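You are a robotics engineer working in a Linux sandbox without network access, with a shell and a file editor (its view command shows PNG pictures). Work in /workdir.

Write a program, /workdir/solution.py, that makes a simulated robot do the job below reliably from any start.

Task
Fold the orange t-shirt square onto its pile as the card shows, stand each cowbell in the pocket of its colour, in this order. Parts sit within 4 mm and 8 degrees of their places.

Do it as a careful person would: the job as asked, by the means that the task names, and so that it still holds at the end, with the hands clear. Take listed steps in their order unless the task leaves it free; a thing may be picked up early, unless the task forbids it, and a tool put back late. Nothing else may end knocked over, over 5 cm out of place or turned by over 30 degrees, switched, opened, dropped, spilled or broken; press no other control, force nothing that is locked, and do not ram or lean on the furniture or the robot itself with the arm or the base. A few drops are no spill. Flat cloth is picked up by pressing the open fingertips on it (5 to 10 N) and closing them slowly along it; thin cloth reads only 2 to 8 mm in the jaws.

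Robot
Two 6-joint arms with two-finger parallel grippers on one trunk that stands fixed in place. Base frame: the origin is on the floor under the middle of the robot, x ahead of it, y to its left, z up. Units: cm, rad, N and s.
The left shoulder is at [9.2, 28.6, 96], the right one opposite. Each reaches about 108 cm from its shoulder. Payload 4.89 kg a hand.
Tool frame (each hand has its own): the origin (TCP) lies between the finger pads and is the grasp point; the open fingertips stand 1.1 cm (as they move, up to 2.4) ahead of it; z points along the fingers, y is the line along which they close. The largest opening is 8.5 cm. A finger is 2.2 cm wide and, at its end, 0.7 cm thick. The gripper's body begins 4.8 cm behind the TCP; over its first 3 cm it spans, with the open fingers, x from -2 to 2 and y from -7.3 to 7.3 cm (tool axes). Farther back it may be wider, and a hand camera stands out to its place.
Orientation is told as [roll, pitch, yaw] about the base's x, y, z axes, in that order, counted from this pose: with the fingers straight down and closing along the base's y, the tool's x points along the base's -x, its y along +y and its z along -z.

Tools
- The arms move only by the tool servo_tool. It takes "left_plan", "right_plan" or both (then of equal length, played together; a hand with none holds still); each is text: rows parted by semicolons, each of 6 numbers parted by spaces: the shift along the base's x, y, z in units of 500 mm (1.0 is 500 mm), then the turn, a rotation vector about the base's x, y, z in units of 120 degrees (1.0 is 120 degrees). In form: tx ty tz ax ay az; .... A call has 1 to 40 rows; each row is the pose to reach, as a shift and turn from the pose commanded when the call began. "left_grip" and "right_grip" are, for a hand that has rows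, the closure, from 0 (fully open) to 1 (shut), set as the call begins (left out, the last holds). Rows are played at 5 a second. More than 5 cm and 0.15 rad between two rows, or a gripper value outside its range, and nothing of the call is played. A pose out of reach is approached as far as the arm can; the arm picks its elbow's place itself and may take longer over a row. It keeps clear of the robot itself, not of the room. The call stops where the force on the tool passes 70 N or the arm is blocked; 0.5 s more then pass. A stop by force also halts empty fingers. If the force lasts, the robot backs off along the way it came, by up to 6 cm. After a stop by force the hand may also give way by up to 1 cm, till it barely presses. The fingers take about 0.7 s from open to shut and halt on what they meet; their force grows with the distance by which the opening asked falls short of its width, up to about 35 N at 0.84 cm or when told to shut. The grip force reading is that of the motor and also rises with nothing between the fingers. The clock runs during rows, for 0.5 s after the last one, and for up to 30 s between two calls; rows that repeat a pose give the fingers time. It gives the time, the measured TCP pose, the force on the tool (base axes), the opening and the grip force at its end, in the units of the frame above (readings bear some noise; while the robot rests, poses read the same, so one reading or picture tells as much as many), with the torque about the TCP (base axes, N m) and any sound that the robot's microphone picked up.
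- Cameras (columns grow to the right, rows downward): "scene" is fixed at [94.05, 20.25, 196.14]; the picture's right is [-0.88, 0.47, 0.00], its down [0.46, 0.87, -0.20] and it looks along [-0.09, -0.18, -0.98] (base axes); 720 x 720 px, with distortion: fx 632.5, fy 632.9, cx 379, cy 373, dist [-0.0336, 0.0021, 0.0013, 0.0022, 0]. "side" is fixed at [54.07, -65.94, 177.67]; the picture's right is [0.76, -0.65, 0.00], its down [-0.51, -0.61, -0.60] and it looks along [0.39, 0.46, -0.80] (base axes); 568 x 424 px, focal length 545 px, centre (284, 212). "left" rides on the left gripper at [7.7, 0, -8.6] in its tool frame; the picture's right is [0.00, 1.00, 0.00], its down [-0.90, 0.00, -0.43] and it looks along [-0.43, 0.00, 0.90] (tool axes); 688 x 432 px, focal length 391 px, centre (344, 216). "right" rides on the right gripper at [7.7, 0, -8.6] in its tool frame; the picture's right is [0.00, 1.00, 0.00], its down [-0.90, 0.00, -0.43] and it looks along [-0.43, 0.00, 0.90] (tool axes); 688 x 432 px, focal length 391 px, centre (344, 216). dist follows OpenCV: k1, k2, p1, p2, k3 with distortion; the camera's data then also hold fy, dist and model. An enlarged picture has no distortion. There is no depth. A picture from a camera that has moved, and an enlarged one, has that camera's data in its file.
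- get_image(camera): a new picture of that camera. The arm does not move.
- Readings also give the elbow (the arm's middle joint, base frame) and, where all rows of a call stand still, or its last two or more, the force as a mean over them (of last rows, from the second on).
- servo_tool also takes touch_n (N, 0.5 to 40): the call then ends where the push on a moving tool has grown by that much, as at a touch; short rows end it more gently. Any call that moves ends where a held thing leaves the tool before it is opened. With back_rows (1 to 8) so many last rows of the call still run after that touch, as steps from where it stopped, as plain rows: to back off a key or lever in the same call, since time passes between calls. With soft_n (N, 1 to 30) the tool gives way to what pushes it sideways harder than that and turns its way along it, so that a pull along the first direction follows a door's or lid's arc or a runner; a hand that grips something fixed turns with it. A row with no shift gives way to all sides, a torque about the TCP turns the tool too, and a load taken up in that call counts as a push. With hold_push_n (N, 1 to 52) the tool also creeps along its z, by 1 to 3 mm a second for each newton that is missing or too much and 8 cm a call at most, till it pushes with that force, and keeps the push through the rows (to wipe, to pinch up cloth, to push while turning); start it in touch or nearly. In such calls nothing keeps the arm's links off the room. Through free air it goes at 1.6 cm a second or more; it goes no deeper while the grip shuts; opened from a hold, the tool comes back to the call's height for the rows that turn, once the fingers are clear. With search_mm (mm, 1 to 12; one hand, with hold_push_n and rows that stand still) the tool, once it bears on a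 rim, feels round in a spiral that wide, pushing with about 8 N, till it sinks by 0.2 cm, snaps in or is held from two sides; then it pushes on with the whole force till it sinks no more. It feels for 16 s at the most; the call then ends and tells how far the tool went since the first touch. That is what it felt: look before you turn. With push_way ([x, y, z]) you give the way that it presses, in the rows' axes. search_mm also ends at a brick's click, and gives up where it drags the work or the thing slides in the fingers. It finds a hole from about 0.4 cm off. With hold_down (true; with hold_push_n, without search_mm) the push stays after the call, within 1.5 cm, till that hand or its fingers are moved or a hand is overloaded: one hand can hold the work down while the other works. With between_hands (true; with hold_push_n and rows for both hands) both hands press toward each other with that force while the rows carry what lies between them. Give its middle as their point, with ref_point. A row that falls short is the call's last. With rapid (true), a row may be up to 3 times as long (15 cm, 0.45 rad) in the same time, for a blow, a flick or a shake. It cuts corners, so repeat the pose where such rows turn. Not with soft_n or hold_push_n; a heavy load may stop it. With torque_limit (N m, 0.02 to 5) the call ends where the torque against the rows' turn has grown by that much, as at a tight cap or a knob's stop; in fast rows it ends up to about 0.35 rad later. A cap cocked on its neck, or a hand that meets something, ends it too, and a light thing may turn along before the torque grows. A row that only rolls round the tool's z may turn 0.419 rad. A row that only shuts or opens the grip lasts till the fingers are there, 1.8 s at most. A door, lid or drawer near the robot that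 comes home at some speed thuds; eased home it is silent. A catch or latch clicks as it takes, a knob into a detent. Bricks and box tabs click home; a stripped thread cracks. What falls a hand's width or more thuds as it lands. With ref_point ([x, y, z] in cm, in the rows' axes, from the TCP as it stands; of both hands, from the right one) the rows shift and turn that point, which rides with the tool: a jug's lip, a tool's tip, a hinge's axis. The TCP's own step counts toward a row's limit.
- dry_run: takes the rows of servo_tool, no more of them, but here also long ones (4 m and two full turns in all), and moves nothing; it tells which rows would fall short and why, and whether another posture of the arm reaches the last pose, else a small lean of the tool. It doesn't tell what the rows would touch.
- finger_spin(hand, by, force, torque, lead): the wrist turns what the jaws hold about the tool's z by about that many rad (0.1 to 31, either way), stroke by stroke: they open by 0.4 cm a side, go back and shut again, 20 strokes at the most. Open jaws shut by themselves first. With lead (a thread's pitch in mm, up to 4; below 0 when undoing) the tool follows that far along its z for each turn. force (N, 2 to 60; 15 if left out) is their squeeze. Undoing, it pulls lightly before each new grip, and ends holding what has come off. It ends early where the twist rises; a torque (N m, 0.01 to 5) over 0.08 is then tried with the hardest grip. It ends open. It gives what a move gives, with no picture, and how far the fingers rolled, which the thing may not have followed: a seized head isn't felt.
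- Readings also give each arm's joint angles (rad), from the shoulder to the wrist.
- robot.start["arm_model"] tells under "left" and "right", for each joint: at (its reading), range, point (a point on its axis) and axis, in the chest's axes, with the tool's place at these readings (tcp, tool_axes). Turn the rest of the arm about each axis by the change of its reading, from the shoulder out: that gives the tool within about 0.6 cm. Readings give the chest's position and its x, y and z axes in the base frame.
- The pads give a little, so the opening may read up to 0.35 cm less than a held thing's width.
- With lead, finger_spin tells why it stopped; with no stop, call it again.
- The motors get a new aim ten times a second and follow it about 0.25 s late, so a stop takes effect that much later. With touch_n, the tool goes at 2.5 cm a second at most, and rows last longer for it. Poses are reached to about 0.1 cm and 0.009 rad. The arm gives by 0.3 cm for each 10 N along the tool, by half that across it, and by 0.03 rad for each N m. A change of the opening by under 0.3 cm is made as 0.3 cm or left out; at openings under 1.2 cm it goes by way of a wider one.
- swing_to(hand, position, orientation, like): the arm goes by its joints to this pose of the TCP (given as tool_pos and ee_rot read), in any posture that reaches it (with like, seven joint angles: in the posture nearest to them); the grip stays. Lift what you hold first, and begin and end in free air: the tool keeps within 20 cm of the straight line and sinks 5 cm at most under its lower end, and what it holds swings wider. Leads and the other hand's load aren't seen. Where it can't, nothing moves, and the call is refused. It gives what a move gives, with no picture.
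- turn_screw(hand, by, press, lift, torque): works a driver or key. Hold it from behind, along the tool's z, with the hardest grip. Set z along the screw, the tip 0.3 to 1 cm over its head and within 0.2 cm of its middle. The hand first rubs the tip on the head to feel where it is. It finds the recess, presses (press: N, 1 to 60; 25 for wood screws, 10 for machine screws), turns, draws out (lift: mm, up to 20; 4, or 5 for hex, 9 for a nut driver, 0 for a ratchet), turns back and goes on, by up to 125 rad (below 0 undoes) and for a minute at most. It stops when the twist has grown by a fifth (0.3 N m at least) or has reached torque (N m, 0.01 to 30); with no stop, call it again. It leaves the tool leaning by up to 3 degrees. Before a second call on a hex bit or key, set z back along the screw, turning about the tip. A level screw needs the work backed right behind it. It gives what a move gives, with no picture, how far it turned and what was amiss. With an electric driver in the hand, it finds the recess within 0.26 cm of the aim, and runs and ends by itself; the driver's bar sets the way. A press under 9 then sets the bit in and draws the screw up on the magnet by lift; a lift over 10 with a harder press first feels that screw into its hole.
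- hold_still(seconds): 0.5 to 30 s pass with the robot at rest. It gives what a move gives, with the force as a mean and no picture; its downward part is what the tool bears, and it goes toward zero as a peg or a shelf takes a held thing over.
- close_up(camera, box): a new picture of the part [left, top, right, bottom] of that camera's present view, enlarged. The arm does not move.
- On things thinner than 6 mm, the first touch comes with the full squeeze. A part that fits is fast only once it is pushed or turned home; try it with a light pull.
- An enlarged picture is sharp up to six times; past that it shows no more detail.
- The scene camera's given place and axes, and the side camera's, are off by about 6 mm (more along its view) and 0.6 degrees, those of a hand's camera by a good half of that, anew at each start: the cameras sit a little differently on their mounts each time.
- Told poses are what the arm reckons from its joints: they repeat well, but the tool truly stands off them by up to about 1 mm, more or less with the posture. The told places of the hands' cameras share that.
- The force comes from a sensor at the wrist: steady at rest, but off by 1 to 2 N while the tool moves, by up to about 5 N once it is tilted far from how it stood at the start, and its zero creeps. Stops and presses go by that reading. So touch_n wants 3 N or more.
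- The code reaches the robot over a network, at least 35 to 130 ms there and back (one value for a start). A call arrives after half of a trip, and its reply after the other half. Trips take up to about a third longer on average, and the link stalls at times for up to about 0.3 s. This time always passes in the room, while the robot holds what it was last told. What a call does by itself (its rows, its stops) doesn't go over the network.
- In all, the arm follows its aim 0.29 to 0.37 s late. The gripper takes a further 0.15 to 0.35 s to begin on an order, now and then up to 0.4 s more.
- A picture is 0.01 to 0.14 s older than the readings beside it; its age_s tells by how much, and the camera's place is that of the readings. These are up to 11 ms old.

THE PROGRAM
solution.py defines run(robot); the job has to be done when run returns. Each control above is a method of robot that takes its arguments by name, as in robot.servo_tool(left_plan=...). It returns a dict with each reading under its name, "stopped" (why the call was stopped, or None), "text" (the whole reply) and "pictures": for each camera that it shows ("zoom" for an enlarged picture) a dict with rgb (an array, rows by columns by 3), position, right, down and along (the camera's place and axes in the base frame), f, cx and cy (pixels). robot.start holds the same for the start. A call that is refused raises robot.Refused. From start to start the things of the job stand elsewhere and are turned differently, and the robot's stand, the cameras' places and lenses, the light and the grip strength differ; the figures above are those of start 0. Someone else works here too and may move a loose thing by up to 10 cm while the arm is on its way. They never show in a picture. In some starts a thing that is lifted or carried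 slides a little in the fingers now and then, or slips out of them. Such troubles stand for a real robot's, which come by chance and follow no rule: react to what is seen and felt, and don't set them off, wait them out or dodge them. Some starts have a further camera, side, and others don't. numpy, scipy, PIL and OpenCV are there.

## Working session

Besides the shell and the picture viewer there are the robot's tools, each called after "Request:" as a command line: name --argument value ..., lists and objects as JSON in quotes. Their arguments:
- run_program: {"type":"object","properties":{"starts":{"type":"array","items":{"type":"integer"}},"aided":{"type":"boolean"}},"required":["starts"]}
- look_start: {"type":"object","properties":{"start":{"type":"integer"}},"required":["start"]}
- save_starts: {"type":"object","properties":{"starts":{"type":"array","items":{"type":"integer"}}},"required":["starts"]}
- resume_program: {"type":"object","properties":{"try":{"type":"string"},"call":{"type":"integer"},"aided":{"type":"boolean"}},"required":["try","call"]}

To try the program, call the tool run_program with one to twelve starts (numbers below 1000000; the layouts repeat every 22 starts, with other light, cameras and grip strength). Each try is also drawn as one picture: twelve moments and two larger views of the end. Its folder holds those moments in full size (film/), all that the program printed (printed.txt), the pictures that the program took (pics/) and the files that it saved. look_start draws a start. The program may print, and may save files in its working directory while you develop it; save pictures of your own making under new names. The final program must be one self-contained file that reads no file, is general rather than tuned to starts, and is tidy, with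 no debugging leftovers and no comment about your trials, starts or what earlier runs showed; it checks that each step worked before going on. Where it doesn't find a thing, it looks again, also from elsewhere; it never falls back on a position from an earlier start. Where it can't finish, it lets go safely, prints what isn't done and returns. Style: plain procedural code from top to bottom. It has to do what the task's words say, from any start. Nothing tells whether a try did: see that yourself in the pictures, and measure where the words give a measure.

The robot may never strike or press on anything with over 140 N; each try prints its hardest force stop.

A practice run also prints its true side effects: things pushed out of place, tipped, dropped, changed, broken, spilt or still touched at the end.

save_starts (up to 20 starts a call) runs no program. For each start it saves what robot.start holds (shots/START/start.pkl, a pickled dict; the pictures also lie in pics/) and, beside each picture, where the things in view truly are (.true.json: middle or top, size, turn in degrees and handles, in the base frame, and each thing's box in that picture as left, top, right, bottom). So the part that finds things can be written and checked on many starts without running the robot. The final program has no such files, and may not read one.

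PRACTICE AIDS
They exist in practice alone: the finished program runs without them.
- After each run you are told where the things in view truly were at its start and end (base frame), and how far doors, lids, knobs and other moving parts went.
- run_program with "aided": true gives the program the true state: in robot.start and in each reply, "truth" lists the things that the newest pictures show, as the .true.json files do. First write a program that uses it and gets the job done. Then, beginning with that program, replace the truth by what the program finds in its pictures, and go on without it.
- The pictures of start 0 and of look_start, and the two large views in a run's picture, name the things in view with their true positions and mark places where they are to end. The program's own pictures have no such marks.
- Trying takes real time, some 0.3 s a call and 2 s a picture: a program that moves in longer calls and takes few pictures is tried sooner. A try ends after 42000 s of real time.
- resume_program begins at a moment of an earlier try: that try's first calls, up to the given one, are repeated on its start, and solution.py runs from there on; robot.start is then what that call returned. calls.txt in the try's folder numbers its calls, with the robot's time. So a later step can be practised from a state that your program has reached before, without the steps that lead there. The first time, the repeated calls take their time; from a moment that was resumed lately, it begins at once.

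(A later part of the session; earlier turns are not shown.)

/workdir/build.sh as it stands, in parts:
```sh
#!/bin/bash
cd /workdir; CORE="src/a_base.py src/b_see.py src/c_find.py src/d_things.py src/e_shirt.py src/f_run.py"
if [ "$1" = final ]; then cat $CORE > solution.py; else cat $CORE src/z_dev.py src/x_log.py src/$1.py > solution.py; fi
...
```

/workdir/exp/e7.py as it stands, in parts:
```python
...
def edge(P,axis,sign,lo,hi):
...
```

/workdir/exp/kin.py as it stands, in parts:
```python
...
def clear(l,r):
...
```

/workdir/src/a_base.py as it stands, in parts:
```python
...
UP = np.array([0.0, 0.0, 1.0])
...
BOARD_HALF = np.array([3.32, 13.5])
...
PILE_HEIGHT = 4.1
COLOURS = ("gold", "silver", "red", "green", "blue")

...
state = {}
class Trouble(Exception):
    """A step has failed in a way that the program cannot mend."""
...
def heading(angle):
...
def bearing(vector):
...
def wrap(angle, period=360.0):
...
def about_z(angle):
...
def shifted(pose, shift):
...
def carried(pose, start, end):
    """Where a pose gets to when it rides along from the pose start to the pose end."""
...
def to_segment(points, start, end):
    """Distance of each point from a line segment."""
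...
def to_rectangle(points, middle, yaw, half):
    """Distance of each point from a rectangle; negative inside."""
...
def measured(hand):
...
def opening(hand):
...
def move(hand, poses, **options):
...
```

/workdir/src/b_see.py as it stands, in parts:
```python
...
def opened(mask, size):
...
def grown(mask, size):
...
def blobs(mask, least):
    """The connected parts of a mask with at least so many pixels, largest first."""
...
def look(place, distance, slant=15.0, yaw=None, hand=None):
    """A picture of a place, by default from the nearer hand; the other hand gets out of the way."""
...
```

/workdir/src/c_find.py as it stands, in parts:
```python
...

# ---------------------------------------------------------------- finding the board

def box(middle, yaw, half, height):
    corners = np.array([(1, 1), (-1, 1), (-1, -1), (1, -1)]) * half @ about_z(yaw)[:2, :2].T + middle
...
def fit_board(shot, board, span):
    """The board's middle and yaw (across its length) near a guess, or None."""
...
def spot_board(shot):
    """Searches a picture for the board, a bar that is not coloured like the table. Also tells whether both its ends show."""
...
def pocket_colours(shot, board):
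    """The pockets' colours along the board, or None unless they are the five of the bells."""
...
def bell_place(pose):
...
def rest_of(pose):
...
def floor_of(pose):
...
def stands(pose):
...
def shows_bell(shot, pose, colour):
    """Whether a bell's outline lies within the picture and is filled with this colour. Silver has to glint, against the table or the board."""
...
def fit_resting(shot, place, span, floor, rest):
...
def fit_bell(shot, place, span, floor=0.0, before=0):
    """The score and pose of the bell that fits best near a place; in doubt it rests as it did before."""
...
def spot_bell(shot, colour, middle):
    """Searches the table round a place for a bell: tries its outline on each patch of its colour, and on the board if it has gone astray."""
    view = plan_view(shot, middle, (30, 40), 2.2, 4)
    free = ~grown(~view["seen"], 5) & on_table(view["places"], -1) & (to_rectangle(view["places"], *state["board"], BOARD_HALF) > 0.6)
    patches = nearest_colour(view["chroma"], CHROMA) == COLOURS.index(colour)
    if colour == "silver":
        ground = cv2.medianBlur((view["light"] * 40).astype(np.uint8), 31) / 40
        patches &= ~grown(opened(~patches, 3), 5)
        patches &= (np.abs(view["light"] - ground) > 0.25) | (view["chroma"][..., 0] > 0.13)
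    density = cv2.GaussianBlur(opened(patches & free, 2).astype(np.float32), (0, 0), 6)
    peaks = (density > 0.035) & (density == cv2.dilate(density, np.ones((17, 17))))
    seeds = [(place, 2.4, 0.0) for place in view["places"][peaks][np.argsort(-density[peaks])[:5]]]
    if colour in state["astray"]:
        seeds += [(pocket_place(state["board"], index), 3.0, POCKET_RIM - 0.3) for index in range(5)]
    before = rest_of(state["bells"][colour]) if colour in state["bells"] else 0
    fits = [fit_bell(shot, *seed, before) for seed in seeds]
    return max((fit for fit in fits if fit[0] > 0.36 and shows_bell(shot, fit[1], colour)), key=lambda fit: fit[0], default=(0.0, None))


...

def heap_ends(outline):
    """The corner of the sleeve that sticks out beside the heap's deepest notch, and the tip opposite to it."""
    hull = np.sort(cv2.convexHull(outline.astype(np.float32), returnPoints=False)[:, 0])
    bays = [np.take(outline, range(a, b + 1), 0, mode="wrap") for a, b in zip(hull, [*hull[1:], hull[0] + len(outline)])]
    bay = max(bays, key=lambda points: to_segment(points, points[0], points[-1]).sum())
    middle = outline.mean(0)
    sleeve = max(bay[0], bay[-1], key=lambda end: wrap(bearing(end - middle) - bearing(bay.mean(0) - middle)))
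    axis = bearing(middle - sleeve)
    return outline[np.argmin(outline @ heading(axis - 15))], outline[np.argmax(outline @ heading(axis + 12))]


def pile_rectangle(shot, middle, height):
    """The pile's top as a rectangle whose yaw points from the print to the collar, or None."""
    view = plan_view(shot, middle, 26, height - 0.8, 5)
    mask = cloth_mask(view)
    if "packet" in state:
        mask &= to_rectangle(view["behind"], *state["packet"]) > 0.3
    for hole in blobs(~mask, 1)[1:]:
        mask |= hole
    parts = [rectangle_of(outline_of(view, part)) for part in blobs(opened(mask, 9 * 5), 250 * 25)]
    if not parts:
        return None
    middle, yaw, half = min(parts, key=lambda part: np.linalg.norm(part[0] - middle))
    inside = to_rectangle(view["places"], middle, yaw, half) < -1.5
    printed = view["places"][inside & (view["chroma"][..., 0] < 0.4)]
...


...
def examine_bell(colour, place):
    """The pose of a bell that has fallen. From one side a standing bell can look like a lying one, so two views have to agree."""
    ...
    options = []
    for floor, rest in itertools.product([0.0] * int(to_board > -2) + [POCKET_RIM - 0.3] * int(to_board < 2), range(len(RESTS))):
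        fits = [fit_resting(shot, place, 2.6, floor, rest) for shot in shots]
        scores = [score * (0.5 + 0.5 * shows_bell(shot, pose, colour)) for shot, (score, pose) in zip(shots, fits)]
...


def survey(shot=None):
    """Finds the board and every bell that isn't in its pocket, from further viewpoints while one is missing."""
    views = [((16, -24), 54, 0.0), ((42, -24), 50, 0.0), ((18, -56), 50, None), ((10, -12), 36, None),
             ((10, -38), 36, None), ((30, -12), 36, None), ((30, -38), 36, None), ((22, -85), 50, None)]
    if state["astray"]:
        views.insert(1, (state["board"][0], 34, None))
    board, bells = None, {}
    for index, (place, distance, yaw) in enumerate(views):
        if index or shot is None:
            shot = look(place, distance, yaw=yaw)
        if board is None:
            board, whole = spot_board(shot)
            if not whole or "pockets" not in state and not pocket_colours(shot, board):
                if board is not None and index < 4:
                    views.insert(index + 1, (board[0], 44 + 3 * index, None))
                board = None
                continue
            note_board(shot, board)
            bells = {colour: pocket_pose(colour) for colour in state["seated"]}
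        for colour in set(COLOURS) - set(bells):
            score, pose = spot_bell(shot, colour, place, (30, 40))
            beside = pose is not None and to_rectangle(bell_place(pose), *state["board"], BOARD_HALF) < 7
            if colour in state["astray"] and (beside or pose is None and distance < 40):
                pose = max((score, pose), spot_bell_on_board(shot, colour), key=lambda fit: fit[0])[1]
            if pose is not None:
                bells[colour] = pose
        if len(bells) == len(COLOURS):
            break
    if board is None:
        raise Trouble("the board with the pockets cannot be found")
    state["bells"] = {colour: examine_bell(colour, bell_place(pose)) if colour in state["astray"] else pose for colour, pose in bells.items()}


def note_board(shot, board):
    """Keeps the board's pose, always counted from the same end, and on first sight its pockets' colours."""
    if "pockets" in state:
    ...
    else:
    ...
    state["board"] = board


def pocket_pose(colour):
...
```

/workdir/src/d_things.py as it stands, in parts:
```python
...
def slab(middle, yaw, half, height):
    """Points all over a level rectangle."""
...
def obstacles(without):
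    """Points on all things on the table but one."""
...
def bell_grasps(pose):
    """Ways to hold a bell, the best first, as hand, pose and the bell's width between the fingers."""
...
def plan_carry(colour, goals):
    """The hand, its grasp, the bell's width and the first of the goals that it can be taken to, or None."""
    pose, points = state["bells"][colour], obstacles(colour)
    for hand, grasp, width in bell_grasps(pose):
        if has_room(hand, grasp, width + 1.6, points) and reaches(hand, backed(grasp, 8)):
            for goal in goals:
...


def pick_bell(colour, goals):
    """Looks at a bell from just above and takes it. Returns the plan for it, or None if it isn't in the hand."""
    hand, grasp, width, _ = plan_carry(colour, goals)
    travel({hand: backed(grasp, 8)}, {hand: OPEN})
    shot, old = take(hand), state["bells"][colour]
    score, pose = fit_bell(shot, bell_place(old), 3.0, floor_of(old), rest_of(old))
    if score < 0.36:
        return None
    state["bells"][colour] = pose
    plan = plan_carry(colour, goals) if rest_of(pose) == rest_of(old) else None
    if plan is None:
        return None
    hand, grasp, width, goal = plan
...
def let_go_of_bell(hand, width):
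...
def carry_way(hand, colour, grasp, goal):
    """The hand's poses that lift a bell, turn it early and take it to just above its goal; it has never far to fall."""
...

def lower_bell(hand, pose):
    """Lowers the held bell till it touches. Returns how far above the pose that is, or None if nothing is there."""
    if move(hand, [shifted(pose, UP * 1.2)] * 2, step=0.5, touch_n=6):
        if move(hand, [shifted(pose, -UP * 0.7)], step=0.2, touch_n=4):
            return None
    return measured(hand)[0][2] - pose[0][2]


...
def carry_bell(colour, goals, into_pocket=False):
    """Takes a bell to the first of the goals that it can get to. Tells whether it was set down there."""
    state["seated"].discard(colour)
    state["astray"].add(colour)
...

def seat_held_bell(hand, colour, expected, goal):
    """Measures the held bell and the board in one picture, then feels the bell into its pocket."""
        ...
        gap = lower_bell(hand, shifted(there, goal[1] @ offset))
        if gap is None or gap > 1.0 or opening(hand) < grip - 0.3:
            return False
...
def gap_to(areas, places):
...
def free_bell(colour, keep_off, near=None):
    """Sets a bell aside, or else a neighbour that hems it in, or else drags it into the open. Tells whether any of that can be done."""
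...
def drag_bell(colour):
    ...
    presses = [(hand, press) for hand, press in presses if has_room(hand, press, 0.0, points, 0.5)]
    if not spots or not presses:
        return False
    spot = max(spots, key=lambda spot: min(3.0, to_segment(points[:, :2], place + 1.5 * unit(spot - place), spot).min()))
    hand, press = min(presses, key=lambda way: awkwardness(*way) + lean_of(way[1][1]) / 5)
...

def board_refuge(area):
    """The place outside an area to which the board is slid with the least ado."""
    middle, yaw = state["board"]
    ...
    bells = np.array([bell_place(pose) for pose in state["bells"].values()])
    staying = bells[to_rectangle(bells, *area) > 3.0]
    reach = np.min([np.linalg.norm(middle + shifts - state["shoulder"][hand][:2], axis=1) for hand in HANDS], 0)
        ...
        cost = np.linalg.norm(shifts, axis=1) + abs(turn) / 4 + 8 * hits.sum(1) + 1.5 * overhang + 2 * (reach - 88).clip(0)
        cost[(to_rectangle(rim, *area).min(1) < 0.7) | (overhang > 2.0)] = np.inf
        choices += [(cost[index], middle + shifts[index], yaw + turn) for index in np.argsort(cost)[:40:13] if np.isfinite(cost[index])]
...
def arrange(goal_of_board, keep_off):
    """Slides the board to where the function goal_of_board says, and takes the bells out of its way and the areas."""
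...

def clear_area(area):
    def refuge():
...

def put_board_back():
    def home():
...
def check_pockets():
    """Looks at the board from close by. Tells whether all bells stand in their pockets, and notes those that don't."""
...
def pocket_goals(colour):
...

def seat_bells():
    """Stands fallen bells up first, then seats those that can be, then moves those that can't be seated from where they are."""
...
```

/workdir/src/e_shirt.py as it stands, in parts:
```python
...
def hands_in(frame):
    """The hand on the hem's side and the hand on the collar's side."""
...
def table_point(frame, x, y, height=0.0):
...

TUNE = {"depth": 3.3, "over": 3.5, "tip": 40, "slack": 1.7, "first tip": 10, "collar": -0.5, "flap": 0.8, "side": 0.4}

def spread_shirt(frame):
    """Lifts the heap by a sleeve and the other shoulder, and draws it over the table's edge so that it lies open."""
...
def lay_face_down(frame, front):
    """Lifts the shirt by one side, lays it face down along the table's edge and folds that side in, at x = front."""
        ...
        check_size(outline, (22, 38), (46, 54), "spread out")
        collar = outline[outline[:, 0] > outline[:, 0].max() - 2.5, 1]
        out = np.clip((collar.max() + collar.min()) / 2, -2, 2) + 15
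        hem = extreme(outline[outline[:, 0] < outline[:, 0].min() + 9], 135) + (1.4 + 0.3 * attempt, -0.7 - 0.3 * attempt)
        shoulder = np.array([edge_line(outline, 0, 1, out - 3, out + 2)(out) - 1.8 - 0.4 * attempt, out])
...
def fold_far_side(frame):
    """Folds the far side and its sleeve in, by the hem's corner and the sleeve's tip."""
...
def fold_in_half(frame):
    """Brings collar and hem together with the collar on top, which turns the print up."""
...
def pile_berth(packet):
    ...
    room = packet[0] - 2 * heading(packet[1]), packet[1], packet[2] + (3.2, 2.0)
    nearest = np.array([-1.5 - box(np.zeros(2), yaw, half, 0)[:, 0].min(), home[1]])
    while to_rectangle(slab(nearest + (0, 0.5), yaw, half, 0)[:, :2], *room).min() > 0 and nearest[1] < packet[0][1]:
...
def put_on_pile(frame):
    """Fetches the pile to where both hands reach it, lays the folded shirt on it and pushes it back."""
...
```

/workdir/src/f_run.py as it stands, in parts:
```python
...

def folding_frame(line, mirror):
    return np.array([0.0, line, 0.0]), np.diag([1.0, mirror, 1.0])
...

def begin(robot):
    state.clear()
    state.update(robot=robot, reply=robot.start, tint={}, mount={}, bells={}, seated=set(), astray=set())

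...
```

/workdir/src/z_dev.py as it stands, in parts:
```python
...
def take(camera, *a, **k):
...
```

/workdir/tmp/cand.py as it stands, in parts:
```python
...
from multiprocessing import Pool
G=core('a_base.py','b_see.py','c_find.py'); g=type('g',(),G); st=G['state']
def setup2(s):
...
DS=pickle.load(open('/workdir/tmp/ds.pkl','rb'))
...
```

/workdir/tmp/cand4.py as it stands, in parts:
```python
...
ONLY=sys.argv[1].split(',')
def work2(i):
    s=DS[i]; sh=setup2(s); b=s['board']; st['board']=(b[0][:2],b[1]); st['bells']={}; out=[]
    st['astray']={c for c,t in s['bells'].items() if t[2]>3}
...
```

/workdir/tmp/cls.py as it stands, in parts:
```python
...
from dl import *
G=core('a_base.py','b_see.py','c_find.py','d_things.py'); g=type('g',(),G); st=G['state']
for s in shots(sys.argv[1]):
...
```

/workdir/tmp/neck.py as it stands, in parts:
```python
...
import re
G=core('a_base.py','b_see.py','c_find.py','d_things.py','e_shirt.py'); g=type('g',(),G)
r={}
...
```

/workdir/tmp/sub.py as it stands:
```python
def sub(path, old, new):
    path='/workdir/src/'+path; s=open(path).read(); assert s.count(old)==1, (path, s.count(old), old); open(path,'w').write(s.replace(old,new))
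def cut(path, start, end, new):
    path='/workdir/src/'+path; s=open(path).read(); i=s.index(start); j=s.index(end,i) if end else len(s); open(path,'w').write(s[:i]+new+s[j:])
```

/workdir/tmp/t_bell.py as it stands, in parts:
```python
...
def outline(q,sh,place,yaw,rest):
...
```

```bash
cd /workdir; cat > tmp/ed.py <<'EOF'
from sub import *
cut('c_find.py','    density = cv2.GaussianBlur(opened(patches','    if colour in state["astray"]:\n        seeds','''    patches = opened(patches & free, 2)
    density = cv2.GaussianBlur(patches.astype(np.float32), (0, 0), 6)
    seeds = [(view["places"][patch][density[patch].argmax()], 2.2, 0.0) for patch in blobs(grown(patches, 3), 18)[:5]]
''')
cut('c_find.py','    return max((fit for fit in fits if fit[0] > 0.36','\n\n# ------','''    # The bell's own pocket has its colour and much of its outline, so a fit there counts for less.
    fits = [(score - 0.06 * (np.linalg.norm(bell_place(pose) - pocket_pose(colour)[0][:2]) < 2), pose) for score, pose in fits]
    return max((fit for fit in fits if fit[0] > 0.36 and shows_bell(shot, fit[1], colour)), key=lambda fit: fit[0], default=(0.0, None))
''')
cut('c_find.py','def survey(shot','def note_board','''def survey(shot=None):
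    """Finds the board and every bell that isn't in its pocket, from further viewpoints while one is missing or doubtful."""
    views = [((16, -24), 54, 0.0), ((42, -24), 50, 0.0), ((18, -56), 50, None), ((10, -12), 36, None),
             ((10, -38), 36, None), ((30, -12), 36, None), ((30, -38), 36, None), ((22, -85), 50, None)]
    if state["astray"]:
        views.insert(1, (state["board"][0], 34, None))
    board, unsearched = None, []
    fits = {colour: (0.0, None) for colour in COLOURS if colour not in state["seated"]}
    for index, (place, distance, yaw) in enumerate(views):
        if index or shot is None:
            shot = look(place, distance, yaw=yaw)
        unsearched.append((shot, place))
        if board is None:
            board, whole = spot_board(shot)
            if not whole or "pockets" not in state and not pocket_colours(shot, board):
                if board is not None and index < 4:
                    views.insert(index + 1, (board[0], 44 + 3 * index, None))
                board = None
                continue
            note_board(shot, board)
        for (shot, place), colour in itertools.product(unsearched, fits):
            if fits[colour][0] < 0.43:
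                fits[colour] = max(fits[colour], spot_bell(shot, colour, place), key=lambda fit: fit[0])
        unsearched = []
        if all(score > 0.43 - 0.02 * index for score, _ in fits.values()):
            break
    if board is None:
        raise Trouble("the board with the pockets cannot be found")
    state["bells"] = {colour: pocket_pose(colour) for colour in state["seated"]}
    for colour, (_, pose) in fits.items():
        if pose is not None:
            state["bells"][colour] = examine_bell(colour, bell_place(pose)) if colour in state["astray"] else pose


''')
sub('c_find.py','fit_resting(shot, place, 2.6, floor, rest)','fit_resting(shot, place, 3.2, floor, rest)')
sub('d_things.py','''    shot, old = take(hand), state["bells"][colour]
    score, pose = fit_bell(shot, bell_place(old), 3.0, floor_of(old), rest_of(old))
    if score < 0.36:
        return None
    state["bells"][colour] = pose
    plan = plan_carry(colour, goals) if rest_of(pose) == rest_of(old) else None
    if plan is None:''','''    shot, old = take(hand), state["bells"][colour]
    score, pose = fit_bell(shot, bell_place(old), 3.0, floor_of(old), rest_of(old))
    if score > 0.36 and rest_of(pose) == rest_of(old):
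        state["bells"][colour] = pose
    elif colour not in state["astray"]:
        return None
    plan = plan_carry(colour, goals)
    if plan is None:''')
sub('d_things.py','''    """Looks at a bell from just above and takes it. Returns the plan for it, or None if it isn't in the hand."""''',
'''    """Looks at a bell from just above and takes it. Returns the plan for it, or None if it isn't in the hand.

    A bell that has gone astray may lean or lie askew; it is then taken as it was seen from two sides.
    """''')
sub('d_things.py','''def lower_bell(hand, pose):
    """Lowers the held bell till it touches. Returns how far above the pose that is, or None if nothing is there."""
    if move(hand, [shifted(pose, UP * 1.2)] * 2, step=0.5, touch_n=6):
        if move(hand, [shifted(pose, -UP * 0.7)], step=0.2, touch_n=4):
            return None
    return measured(hand)[0][2] - pose[0][2]
''','''def lower_bell(hand, pose, depth=0.7):
    """Lowers the held bell till it touches, to this depth below the pose at most. Returns how far above the pose it stops."""
    if move(hand, [shifted(pose, UP * 1.2)] * 2, step=0.5, touch_n=6):
        move(hand, [shifted(pose, -UP * depth)], step=0.2, touch_n=4)
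    return measured(hand)[0][2] - pose[0][2]
''')
cut('d_things.py','    state["seated"].discard(colour)','def seat_held_bell','''    state["carries"][colour] += 1
    plan = pick_bell(colour, goals)
    state["seated"].discard(colour)
    state["astray"].add(colour)
    if plan is None:
        return False
    hand, grasp, width, goal = plan
    pose, grip = state["bells"][colour], opening(hand)
    way = carry_way(hand, colour, grasp, goal)
    arrived = move(hand, way, step=2.5, hold=1) and opening(hand) > grip - 0.3
    if arrived and not into_pocket:
        done = abs(lower_bell(hand, carried(grasp, pose, goal), 2.5)) < 0.6
    else:
        done = arrived and seat_held_bell(hand, colour, carried(pose, grasp, measured(hand)), goal)
        passed = np.argmin([np.linalg.norm(station[0] - state["aim"][hand][0]) for station in way])
        if not done and opening(hand) > 0.2:
            if move(hand, [shifted(station, UP * 2) for station in [state["aim"][hand], *way[passed::-1]]], step=2.5):
                lower_bell(hand, grasp, 2.5)
    if done:
        state["astray"].remove(colour)
        state["bells"][colour] = goal
    let_go_of_bell(hand, width)
    return done


''')
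sub('d_things.py','if gap is None or gap > 1.0 or','if not -0.55 < gap < 1.0 or')
sub('d_things.py','''    pose, points = state["bells"][colour], obstacles(colour)
    for hand, grasp, width in bell_grasps(pose):
        if has''','''    pose, points = state["bells"][colour], obstacles(colour)
    for hand, grasp, width in bell_grasps(pose) if state["carries"][colour] < MOST_CARRIES else []:
        if has''')
sub('d_things.py','''    if not spots or not presses:
        return False
''','''    if not spots or not presses or state["carries"][colour] >= MOST_CARRIES:
        return False
    state["carries"][colour] += 1
    state["astray"].add(colour)
''')
sub('a_base.py','''COLOURS = ("gold"''','''MOST_CARRIES = 10
COLOURS = ("gold"''')
sub('f_run.py','astray=set())','astray=set(),\n                 carries=dict.fromkeys(COLOURS, 0))')
cut('d_things.py','def seat_bells',None,'''def advance_bells():
    """Stands a fallen bell up, or else seats one, or else moves one that can't be seated from where it is. Tells whether it tried any."""
    waiting = sorted(set(state["bells"]) - state["seated"], key=lambda colour: (colour not in state["astray"], COLOURS.index(colour)))
    upright = [colour for colour in waiting if stands(state["bells"][colour])]
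    if any(free_bell(colour, [], state["board"][0]) for colour in waiting if colour not in upright):
        return True
    for colour in upright:
        if plan_carry(colour, pocket_goals(colour)):
            if carry_bell(colour, pocket_goals(colour), into_pocket=True):
                state["seated"].add(colour)
            return True
    return any(free_bell(colour, [], state["board"][0]) for colour in upright)


def seat_bells():
    idle = 0
    while idle < 2:
        idle += not advance_bells()
        if len(state["seated"]) == len(COLOURS) and check_pockets():
            return
        survey()
    raise Trouble("these cowbells cannot be found, taken or seated: " + ", ".join(sorted(set(COLOURS) - state["seated"])))
''')
EOF
PYTHONPATH=tmp python3 tmp/ed.py; sed -i "s/st\['bells'\]={}; out=\[\]/st['bells']={}; out=[]; st['pockets']=POCK(s)/" tmp/cand4.py; cat > tmp/ins.py <<'EOF'
s=open('/workdir/tmp/cand4.py').read()
s=s.replace('def work2','''PK={}
def POCK(s):
    k=s['start']%22
    if k not in PK:
        keep=dict(st)
        for q in DS:
            if q['start']%22==k and q['kind']=='survey':
                sh=setup2(q); b=g.fit_board(sh,(q['board'][0][:2],q['board'][1]),0.6); n=b and g.pocket_colours(sh,b)
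                if n: PK[k]=n; break
        st.clear(); st.update(keep)
    return PK[k]
def work2''',1)
open('/workdir/tmp/cand4.py','w').write(s)
EOF
python3 tmp/ins.py; export OMP_NUM_THREADS=1; ./py.sh tmp/cand4.py silver,gold,red,green,blue; grep -n "carries\|begin(" mock2.py
```

```text
337.18441104888916 1804
silver 236 [0.38 0.39 0.42 0.47] false [0.36 0.39 0.43] missed 2
gold 180 [0.4  0.43 0.47 0.66] false [] missed 0
red 245 [0.48 0.52 0.57 0.62] false [] missed 1
green 276 [0.47 0.48 0.51 0.57] false [0.37 0.37] missed 0
blue 293 [0.39 0.51 0.54 0.58] false [0.41] missed 0
```

```bash
cd /workdir; cat mock2.py; cat par.sh
```

```text
"""offline audit with idealised perception: python3 mock2.py [-v] [-b] starts"""
import sys,os,time,traceback,numpy as np,cv2
from mock import Mock,K,R0,Rot
from dev_util import load,tile,save
PARTS='a_base b_see c_find d_things e_shirt f_run'.split()
if '-d' in sys.argv: PARTS+=['z_dev','x_log','x_full']; os.makedirs('/workdir/tmp/mock_start5',exist_ok=True); os.chdir('/workdir/tmp/mock_start5'); open('log.txt','w')
def dense(P): 
    P=np.array(P+P[:1],float); r=np.concatenate([[0],np.cumsum(np.linalg.norm(np.diff(P,axis=0),axis=1))]); t=np.arange(0,r[-1],.15); return np.stack([np.interp(t,r,P[:,i]) for i in(0,1)],1)
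def go(k,verbose,bells_only):
    G={}; exec(compile(''.join(open('/workdir/src/%s.py'%p).read() for p in PARTS),'core','exec'),G); st=G['state']; m=Mock(k); T=m.T; g=type('g',(),G)
    W={}; ev=[]
    def tf(n): t=T[n]; return (st['axes'].T@(np.array(t['centre'])-st['origin']))[:2],t['yaw']-g.bearing(st['axes'][:,0]) if 'yaw' in t else 0
    def init():
        if W: return
        W['board']=tf('prize board'); W['home']=W['board']; W['bells']={c:g.bell_pose(*tf(c+' cowbell')) for c in g.COLOURS}; W['bells0']=dict(W['bells']); W['heap']=tf('orange t-shirt')[0]; W['held']=None; W['stage']=0
        PILES={0:(19,-99,14),3:(15,-98,-7),4:(21,-101,-2),5:(15,-97,9),6:(18,-92,15),7:(18,-95,-22),9:(18,-100,0),13:(22,-89,20),14:(20,-85,5),15:(18,-102,0),16:(20,-88,0),17:(20,-95,0),19:(18,-94,29),21:(18,-91,0)}
        n=[n for n in T if 'folded' in n]; W['pile']=(tf(n[0])[0],g.wrap(tf(n[0])[1]+90,180),np.array([10.9,9.1])) if n else (np.array(PILES[k%22][:2],float),PILES[k%22][2],np.array([10.9,9.1]))
    def inview(sh,p): uv=g.pixels(sh,np.array([*p,2.])); return 15<uv[0]<673 and 15<uv[1]<(420 if abs(uv[0]-344)<110 else 265)
    def spot_board(sh): init(); return (W['board'],True) if inview(sh,W['board'][0]) else (None,False)
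    def near(p): return min(W['bells'],key=lambda c:np.linalg.norm(g.bell_place(W['bells'][c])-p))
    G.update(note_mount=lambda *a:None,table_edge=(lambda f:lambda v,a:f(v,a) if 'left' not in st['tint'] and 'right' not in st['tint'] else (0.,0.))(G['table_edge']),spot_board=spot_board,fit_board=lambda *a:W['board'],pocket_colours=lambda *a:list(g.COLOURS),
      spot_bell=lambda sh,c,*a:(1,W['bells'][c]) if inview(sh,g.bell_place(W['bells'][c])) else (0,None),spot_bell_on_board=lambda *a:(0,None),fit_bell=lambda sh,p,*a:(1,W['bells'][near(p)]),bell_colour=lambda sh,pose:near(g.bell_place(pose)),held_bell=lambda sh,h,e:e,fit_resting=lambda sh,p,*a:(1,W['bells'][near(p)]),
      pile_rectangle=lambda *a:W['pile'])
    nt=G['note_tint']; G['note_tint']=lambda sh,*a:nt(sh,*a) if sh['camera']=='scene' else st['tint'].update({sh['camera']:0})
    circle=lambda c,r:np.array([c+r*g.heading(a) for a in range(0,360,4)])
    G['cloth_bodies']=lambda sh:[dense(g.box(*W['pile'],0)[:,:2].tolist()),circle(W['heap'],9)]
    th={0:0,3:4,4:41,8:26,10:-2,11:-5,13:9,14:37,16:10,18:38,19:15,21:20}.get(k%22,20)
    G['heap_ends']=lambda o:(W['heap']+12*g.heading(90+th),W['heap']+11*g.heading(th-83))
    def shirt(sh,middle,half,h):
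        s=W['stage']
        if s==0: return circle(W['heap'],10)
        fr,F=W['line']; tb=lambda P:P@fr[1][:2,:2].T+fr[0][:2]
        if s==1: return tb(dense([(4,15.5),(21,16),(22,22),(28,17),(32,7),(34,6),(33,0),(34,-6),(32,-7),(28,-17),(22,-22),(21,-16),(4,-16.5)]))
        if s==2: return tb(dense([(0,22),(25,22),(25.5,-2),(30,-2),(33.5,-9),(23,-18),(14,-21),(2,-21),(0,-18)])+(F,0))
        if s==3: return tb(dense([(0,22),(17.5,22),(17.5,-18),(14,-21),(3,-21),(0,-18)])+(F,0))
        if s==4: return tb(dense([(0,22),(18.5,22),(18.5,0),(0,0)])+(F,0))+W.get('pshift',0)
    G['shirt_outline']=shirt
    def after(name,fn):
        f=G[name]
        def w(*a,**kw): r=f(*a,**kw); fn(r,*a); return r
        G[name]=w
    for i,n in enumerate(['spread_shirt','lay_face_down','fold_far_side','fold_in_half']): after(n,lambda r,*a,i=i:W.update(stage=i+1))
    def grips(r,places,packet,pile):
        if 'lift_onto_pile' in [f.name for f in traceback.extract_stack()]:
            W['turned']=pile[:2]; ev.append('GRIPS strain %.1f pile %s %.0f '%(r[0],np.round(pile[0]).tolist(),pile[1])+' '.join('%s lean %d cam %d'%(h[0],g.lean_of(t)*-np.sign(t[1,2])*g.SIDE[h],g.bearing(t[:,0])) for h,(p,t) in r[1].items()))
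    after('choose_grips',grips)
    after('draw_cloth',lambda r,stations,*a:ev.append('X'+'/'.join('%d'%max(g.extra_lean(h,x[h]) for x in stations) for h in g.HANDS)))
    after('choose_workplace',lambda r:(W.update(line=r),ev.append('line %.1f m%d front %.1f s%.1f'%(r[0][0][1],np.linalg.det(r[0][1]),r[1],st.get('strain',0)))))
    after('clear_area',lambda r,*a:W.update(cleared=(W['board'],dict(W['bells'])),area=a[0]))
    after('carry_bell',lambda r,c,*a:ev.append(c[:2]+('' if r else '!')))
    after('slide_board',lambda r,goal:ev.append('board'))
    after('pinch_poses',lambda r,gr,w:'pinch' in [f.name for f in traceback.extract_stack()] and ev.append('P none' if r is None else 'P'+'/'.join('%s%d'%(h[0],g.lean_of(x[1]))+('>%d,%d'%(g.lean_of(r[h][1]),g.wrap(g.bearing(r[h][1][:,1])-g.bearing(x[1][:,1]))) if g.angle_between(x,r[h])>1 else '') for h,x in gr.items())))
    sp=G['fetch_pile']
    def sp2(goal):
        if np.linalg.norm(goal-W['pile'][0])>=1.5: ev.append('PILE%s'%np.round(goal-W['pile'][0]).tolist()); W['pile']=(goal,*W['pile'][1:])
        return sp(goal)
    G['fetch_pile']=sp2
    G['stack_outline']=lambda:(G['look'](st['pile'][0],42,8,hand='right'),dense(g.box(*st['pile'],0)[:,:2].tolist()))[1]
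    after('push_stroke',lambda r,goal:np.linalg.norm(goal-st['pile'][0])>2.2 and ev.append('PUSH none %s'%np.round(goal-st['pile'][0],1) if r is None else 'PUSH%s %s%d'%(np.round(r[1][2][0]-r[1][1][0])[:2].tolist(),r[0][0],g.lean_of(r[1][0][1]))))
    def slid(r,place,shift,h,f):
        if h==5: W['heap']=W['heap']+shift; ev.append('HEAP%s'%np.round(shift))
        if h==3: W['pshift']=shift; ev.append('PACKET%s'%np.round(shift))
    after('press_and_slide',slid)
    servo=m.servo_tool
    def pose(h): p,R=m.P[h]; return st['axes'].T@(p-st['origin']),st['axes'].T@R@R0
    def servo2(**kw):
        before={h:pose(h) for h in m.P}; w0=dict(m.w); servo(**kw); stopped=None
        for h in m.P:
            H=W.get('held')
            if 'touch_n' in kw and 'press_and_slide' in [f.name for f in traceback.extract_stack()]: stopped='touch'
            if H and H[0]==h:
                if m.w[h]>H[2]+.2 and h+'_grip' in kw: W['held']=None
                else:
                    m.w[h]=H[2]
                    if H[1]=='board':
                        b=g.carried((np.array([*W['board'][0],0]),g.about_z(W['board'][1])),before[h],pose(h)); W['board']=(b[0][:2],W['board'][1]+g.wrap(g.bearing(b[1][:,0])-W['board'][1]))
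                    else:
                        b=g.carried(W['bells'][H[1]],before[h],pose(h)); fl=1.8 if g.to_rectangle(b[0][:2],*W['board'],g.BOARD_HALF)<0 else 0
                        if b[0][2]<fl-.01: m.P[h]=(m.P[h][0]+[0,0,fl-b[0][2]],m.P[h][1]); b=g.shifted(b,g.UP*(fl-b[0][2])); stopped='touch'
                        W['bells'][H[1]]=b
            elif W and m.w[h]<w0[h]-.5:
                p=pose(h)[0]; c=near(p[:2]); caller=[f.name for f in traceback.extract_stack()]
                if 'pick_bell' in caller and p[2]<7: W['held']=(h,c,2.0 if w0[h]<5 else 3.0); m.w[h]=W['held'][2]
                elif 'slide_board' in caller and p[2]<4: W['held']=(h,'board',6.5); m.w[h]=6.5
        return m.rep(stopped=stopped,**{h+'_contact_force':[0,0,7. if g.tips_of(pose(h))[2]<1.5 else 0] for h in m.P})
    m.servo_tool=servo2
    if bells_only:
        for n in('spread_shirt','lay_face_down','fold_far_side','fold_in_half','put_on_pile'): G[n]=lambda *a:st.pop('heap',0)
    t=time.time(); err=''
    G['print']=lambda *a:ev.append('PRINT '+' '.join(map(str,a)))
    try: G['run'](m)
    except Exception as e: err=repr(e) if isinstance(e,G['Trouble']) else traceback.format_exc()[-700:]
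    print('== %d sim %.0f s, %d calls, cpu %.0f:'%(k,m.t,m.n,time.time()-t),' '.join(ev),err)
    for i in m.issues[:(99 if verbose else 5)]: print('     ',i[:150])
    im=np.full((240,400,3),60,np.uint8); P=lambda q:(np.stack([10-np.asarray(q)[...,1],72-np.asarray(q)[...,0]],-1)*3).astype(np.int32)
    poly=lambda q,c:cv2.polylines(im,[P(q)],True,c,1)
    poly(g.box((34,-61),0,(34,61),0),(200,200,200)); poly(g.box(*W['pile'],0),(255,128,0)); poly(circle(W['heap'],10),(255,128,0)); poly(g.box(*W['home'],g.BOARD_HALF,0),(120,120,120))
    if 'area' in W: poly(g.box(*W['area'],0),(0,200,0))
    b,bs=W.get('cleared',(W['board'],W['bells'])); poly(g.box(*b,g.BOARD_HALF,0),(255,255,0))
    for c in bs: poly(circle(g.bell_place(bs[c]),1.7),(255,255,255)); poly([g.bell_place(bs[c]),g.bell_place(W['bells0'][c])],(120,120,255))
    if 'turned' in W: poly(g.box(*W['turned'],(11,9),0),(255,0,255))
    cv2.putText(im,str(k),(5,15),0,.5,(255,255,0)); return im
if __name__=='__main__':
    A=sys.argv[1:]; save('/workdir/tmp/a.jpg',tile([go(int(k),'-v' in A,'-b' in A) for k in A if k[0]!='-'],5))
#!/bin/bash
# parallel mock audit: ./par.sh [flags] -- layouts
cd /workdir; F=(); while [[ "$1" == -* ]]; do F+=("$1"); shift; done
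for k in "$@"; do echo $k; done | xargs -P $(nproc) -I{} sh -c "python3 mock2.py ${F[*]} {} > tmp/mock_{}.txt 2>&1"
for k in "$@"; do cat tmp/mock_$k.txt; done
```

```bash
cd /workdir; python3 - <<'EOF'
import cv2,numpy as np
ims=[cv2.imread('shots/%d/pics/000_scene.png'%k) for k in (16,14,13,3)]
cv2.imwrite('tmp/a.jpg',np.vstack([np.hstack(ims[:2]),np.hstack(ims[2:])]))
EOF
```

```text
(no output)
```

View /workdir/tmp/a.jpg

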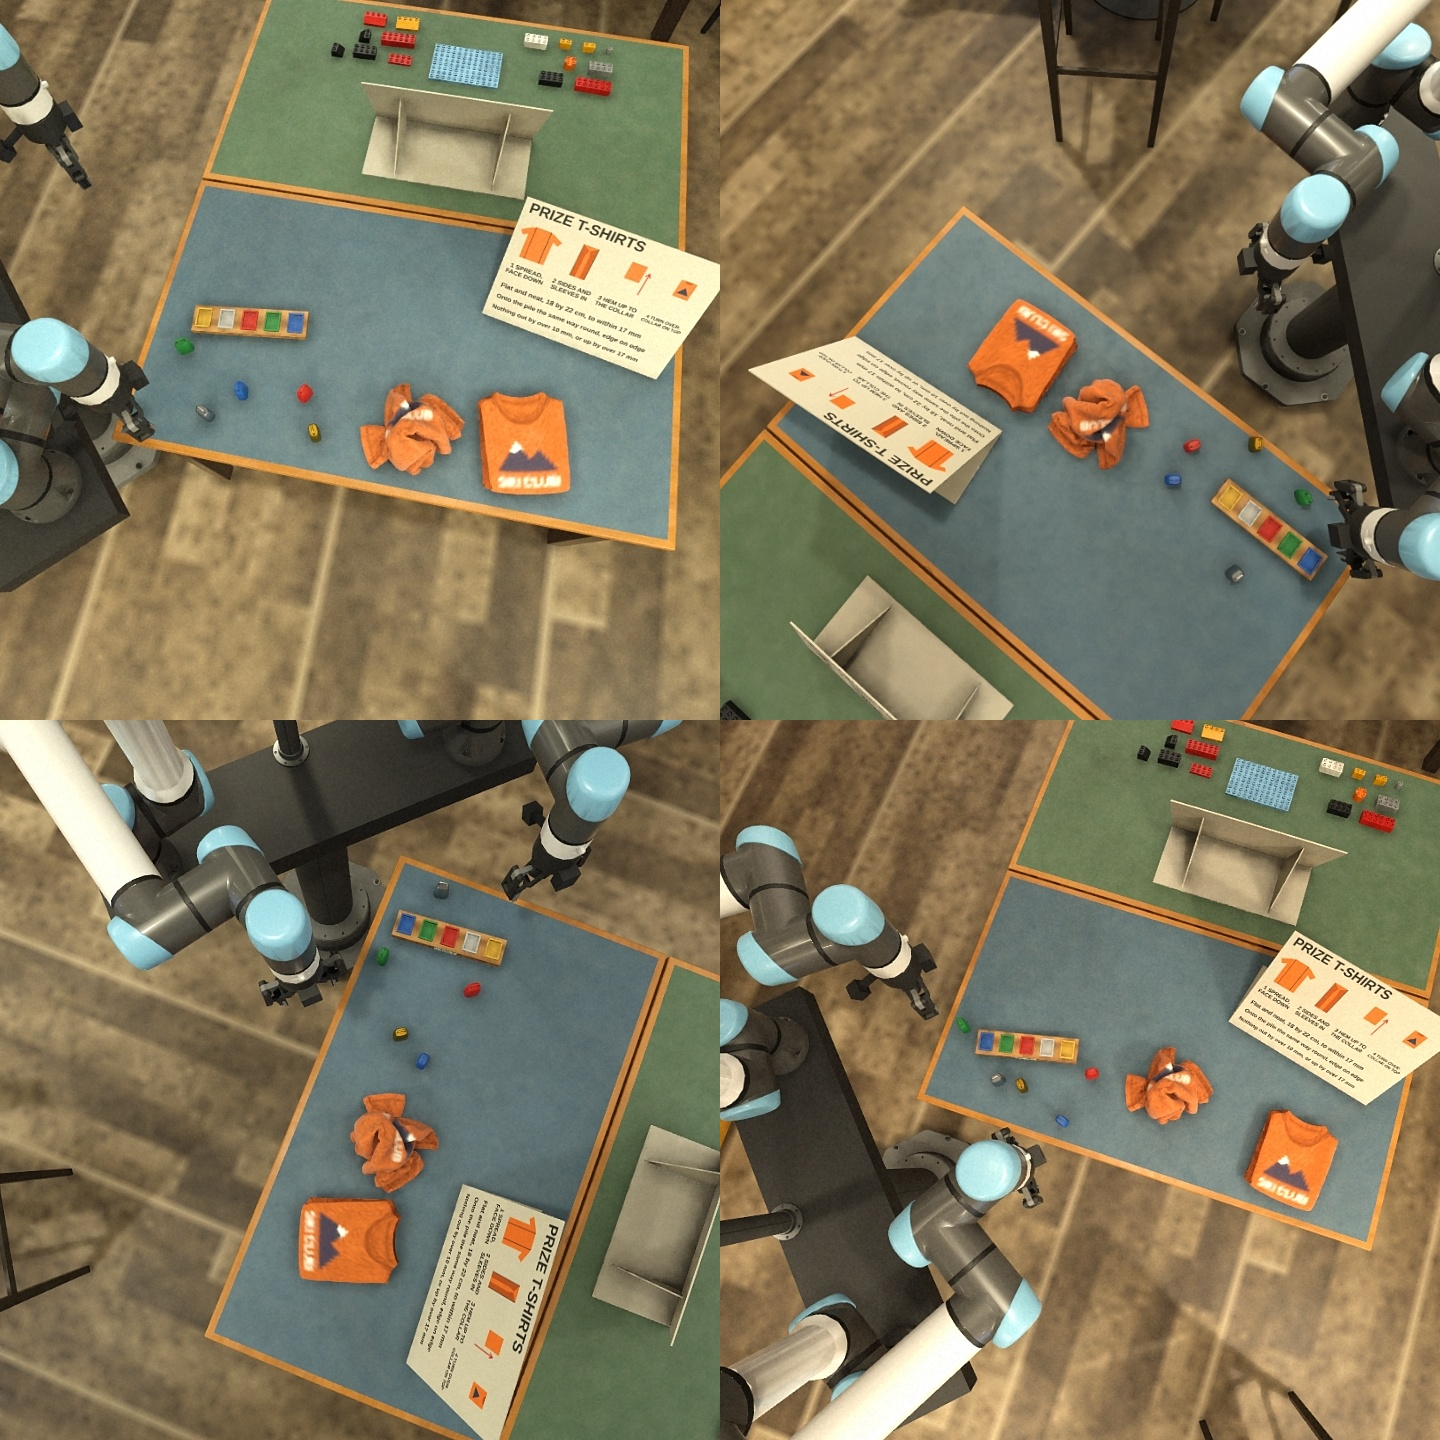

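```bash
cd /workdir; cat > tmp/ed.py <<'EOF'
from sub import *
cut('f_run.py','def folding_frame','def begin','''def folding_frame(origin, inward):
    """The frame at a point of the table's edge. The hem goes to the side that the robot faces."""
    mirror = -1 if wrap(bearing(state["axes"][0]) - inward) < -20 else 1
    return np.array([*origin, 0.0]), about_z(inward) * (1, mirror, 1)


def shoulders_in(frame):
    return [(state["shoulder"][hand] - frame[0]) @ frame[1][:, :2] for hand in hands_in(frame)]


def folding_strain(frame):
    """How far the shirt's corners lie beyond the arms' reach in a frame."""
    def beyond(shoulder, x, y, gain=0):
        """How far a place lies out of reach for a hand that gains so much by leaning along x."""
        return max(0.0, np.hypot(max(0, abs(x - shoulder[0]) - gain), y - shoulder[1]) - 91)

    hem, neck = shoulders_in(frame)
    collar = min(beyond(hem, 18, -21, 3) + beyond(neck, 4, 18, 12) + beyond(hem, 18, 18, 3),
                 1 + beyond(hem, 4, -21, 12) + beyond(neck, 18, 18, 7) + beyond(neck, 18, -21, 3))
    return beyond(neck, 27, 17, 9) + beyond(hem, 27, 21) / 2 + beyond(neck, 35, -9) / 3 + collar + abs(hem[1] + neck[1]) / 40


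def likely_berth(frame):
    """About where the pile will be fetched to."""
    x, y, _ = table_point(frame, 11, 11)
    return np.array([max(15, x - 24), y - 27 - 3 * frame[1][1, 1]])


def choose_workplace():
    """The best folding frame, at the table's front edge or else at its left end, and the crease's distance from that edge."""
    def cost(frame):
        """Besides the folding: the left arm's stretch to the fetched pile, and the room left for the board."""
        corners = box(likely_berth(frame), state["pile"][1], (12, 7), 0)[:2, :2]
        stretch = np.linalg.norm(corners - state["shoulder"]["left"][:2], axis=1).max()
        return folding_strain(frame) + max(0.0, stretch - 105) + max(0.0, frame[0][1] + 54) / 3 - frame[0][0] / 6

    frames = [folding_frame((0, y), 0) for y in np.arange(box(*state["pile"], 0)[:, 1].max() + 28, -29, 0.5)]
    frame = min(frames + [folding_frame((x, 0), -90) for x in range(36, 45)], key=cost)
    return frame, np.interp(min(x for x, _ in shoulders_in(frame)), (-79, -61, -59), (-1.5, 1.8, 2.6))


def fold_shirt():
    frame, front = choose_workplace()
    start, end = state["pile"][0], likely_berth(frame)
    clear_areas([(table_point(frame, 14, 0)[:2], bearing(frame[1][:, 0]), np.array([24, 25.5])),
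                 ((start + end) / 2, bearing(end - start), np.array([np.linalg.norm(end - start) / 2 + 11, 17]))])
    spread_shirt((frame[0], about_z(bearing(frame[1][:, 0]))))
    lay_face_down(frame, front)
    fold_far_side(frame)
    fold_in_half(frame)
    put_on_pile(frame)


''')
sub('d_things.py','''def board_refuge(area):
    """The place outside an area to which''','''def board_refuge(areas):
    """The place outside some areas to which''')
sub('d_things.py','bells[to_rectangle(bells, *area) > 3.0]','bells[gap_to(areas, bells) > 3.0]')
sub('d_things.py','cost[(to_rectangle(rim, *area).min(1) < 0.7)','cost[(gap_to(areas, rim).min(1) < 0.7)')
cut('d_things.py','def clear_area','def put_board_back','''def clear_areas(areas):
    def refuge():
        inside = gap_to(areas, slab(*state["board"], BOARD_HALF, 0)[:, :2]).min() < -0.3
        return board_refuge(areas) if inside else None

    arrange(refuge, areas)


''')
# heap
cut('c_find.py','def heap_ends','def pile_rectangle','''def heap_axis(outline):
    """The bearing across the heap from the corner of the sleeve that sticks out beside its deepest notch."""
    hull = np.sort(cv2.convexHull(outline.astype(np.float32), returnPoints=False)[:, 0])
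    bays = [np.take(outline, range(a, b + 1), 0, mode="wrap") for a, b in zip(hull, [*hull[1:], hull[0] + len(outline)])]
    bay = max(bays, key=lambda points: to_segment(points, points[0], points[-1]).sum())
    middle = outline.mean(0)
    sleeve = max(bay[0], bay[-1], key=lambda end: wrap(bearing(end - middle) - bearing(bay.mean(0) - middle)))
    return bearing(middle - sleeve)


def heap_ends(outline, axis):
    """The sleeve's corner and the tip opposite to it."""
    return outline[np.argmin(outline @ heading(axis - 15))], outline[np.argmax(outline @ heading(axis + 12))]


''')
sub('e_shirt.py','''        collar = outline[outline[:, 0] > outline[:, 0].max() - 2.5, 1]
        out = np.clip((collar.max() + collar.min()) / 2, -2, 2) + 15
''','''        out = (outline[:, 1].max() + outline[:, 1].min()) / 2 + 0.6 * np.linalg.det(frame[1]) + 13.2
''')
sub('e_shirt.py','"slack": 1.7, "first tip": 10, "collar": -0.5, "flap": 0.8, "side": 0.4}','"slack": 1.3, "first tip": 10, "collar": -0.4, "flap": 0.8, "side": 0.0}')
sub('e_shirt.py','nearest = np.array([-1.5 - box(np.zeros(2), yaw, half, 0)[:, 0].min(), home[1]])','nearest = np.array([max(packet[0][0] - 24, -1.5 - box(np.zeros(2), yaw, half, 0)[:, 0].min()), home[1]])')
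EOF
PYTHONPATH=tmp python3 tmp/ed.py; grep -n "spread_shirt\|PINCH\|press_and" runs/019_start1664/log.txt | cut -c1-220 | head -30; python3 rows.py '019_start1664' 7 spread_shirt 22 4
```

```text
83:072 travel<look<spread_shirt t=170.0 real=530   | l [18.6, -27.1, 28.3] F[0.3, 0.1, 0.3] w8.53 g0 | r [11.9, -65.2, 25.2] F[-0.3, 0.0, 0.3] w8.53 g0
84:074 travel<press_and_slide<spread_shirt t=175.4 real=603   | l [20.1, -62.2, 8.0] F[0.1, -0.4, 0.4] w8.53 g0 | r [-53.4, -99.7, 28.3] F[0.2, -0.1, 0.0] w8.53 g0
85:075 press_and_slide<spread_shirt<fold_shirt t=179.3 real=953 STOP stopped in row 16 (left hand): the force on the to  | l [20.2, -62.4, 1.2] F[0.2, -0.4, 3.2] w8.53 g0
86:076 press_and_slide<spread_shirt<fold_shirt t=183.2 real=1424   | l [10.8, -50.9, 0.7] F[2.8, -0.6, 7.9] w8.56 g0
87:077 press_and_slide<spread_shirt<fold_shirt t=184.7 real=1562   | l [10.6, -50.7, 8.4] F[0.0, -0.1, -0.1] w8.53 g0
88:078 travel<look<spread_shirt t=189.8 real=1582   | l [18.5, -27.0, 28.0] F[0.0, -0.8, 0.0] w8.53 g0 | r [7.3, -53.2, 26.4] F[0.2, -0.1, 0.1] w8.53 g0
89:080 travel<pinch<spread_shirt t=195.3 real=1623   | l [16.4, -45.6, 6.3] F[0.3, -0.5, 0.3] w5.05 g0 | r [7.1, -59.6, 6.3] F[0.0, -0.1, 0.4] w5.05 g0
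90:081 pinch<spread_shirt<fold_shirt t=197.0 real=1715   | l [16.4, -45.6, 0.4] F[0.7, -0.9, 3.2] w5.05 g0 | r [7.2, -59.5, 0.8] F[-0.9, 1.1, 9.3] w5.08 g2
91:082 pinch<spread_shirt<fold_shirt t=198.5 real=1926   | l [16.4, -45.6, 0.4] F[-0.9, -0.9, 6.8] w0.53 g22 | r [7.3, -59.5, 0.8] F[-2.4, 1.6, 10.1] w0.47 g45
92:PINCH spread_shirt<fold_shirt True l [16.5, -45.6, 0.1] lean 15 w0.53 r [7.1, -59.7, 0.2] lean 15 w0.47
93:083 draw_cloth<spread_shirt<fold_shirt t=203.1 real=2412 STOP stopped in row 19 (right hand): the held thing lef  | l [5.2, -26.8, 33.6] F[0.6, -1.2, 0.5] w0.40 g45 | r [5.2, -70.7, 33.7] F[0.7, -0.4, 0.5] w0.00 g32
94:084 draw_cloth<spread_shirt<fold_shirt t=207.4 real=2684   | l [16.5, -45.6, 1.2] F[0.1, -0.3, 1.8] w0.40 g45 | r [7.2, -59.7, 1.4] F[-0.5, -0.1, 0.0] w0.00 g32
95:085 let_go<draw_cloth<spread_shirt t=209.3 real=2844   | l [16.5, -45.6, 1.3] F[0.4, -0.7, 0.5] w3.01 g0 | r [7.2, -59.7, 1.6] F[0.0, -0.3, 0.2] w3.01 g0
96:086 let_go<draw_cloth<spread_shirt t=210.8 real=2948   | l [17.2, -44.8, 13.2] F[0.2, -1.0, 0.3] w3.01 g0 | r [6.1, -59.8, 13.5] F[0.0, -0.1, 0.1] w3.01 g0
97:087 travel<look<spread_shirt t=214.8 real=2978   | l [18.6, -27.2, 27.0] F[-0.1, -0.2, 0.5] w3.01 g0 | r [7.3, -53.4, 26.3] F[-0.1, -0.1, 0.0] w8.53 g0
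99:091 travel<look<spread_shirt t=220.6 real=2998   | l [18.6, -27.1, 27.0] F[0.1, -0.2, 0.4] w3.01 g0 | r [7.3, -47.5, 26.3] F[0.1, -0.5, 0.5] w8.53 g0
101:095 travel<look<spread_shirt t=226.6 real=3016   | l [18.6, -27.2, 27.1] F[0.2, -0.2, -0.4] w3.01 g0 | r [7.3, -47.4, 26.4] F[0.2, -0.3, -0.1] w8.53 g0
```

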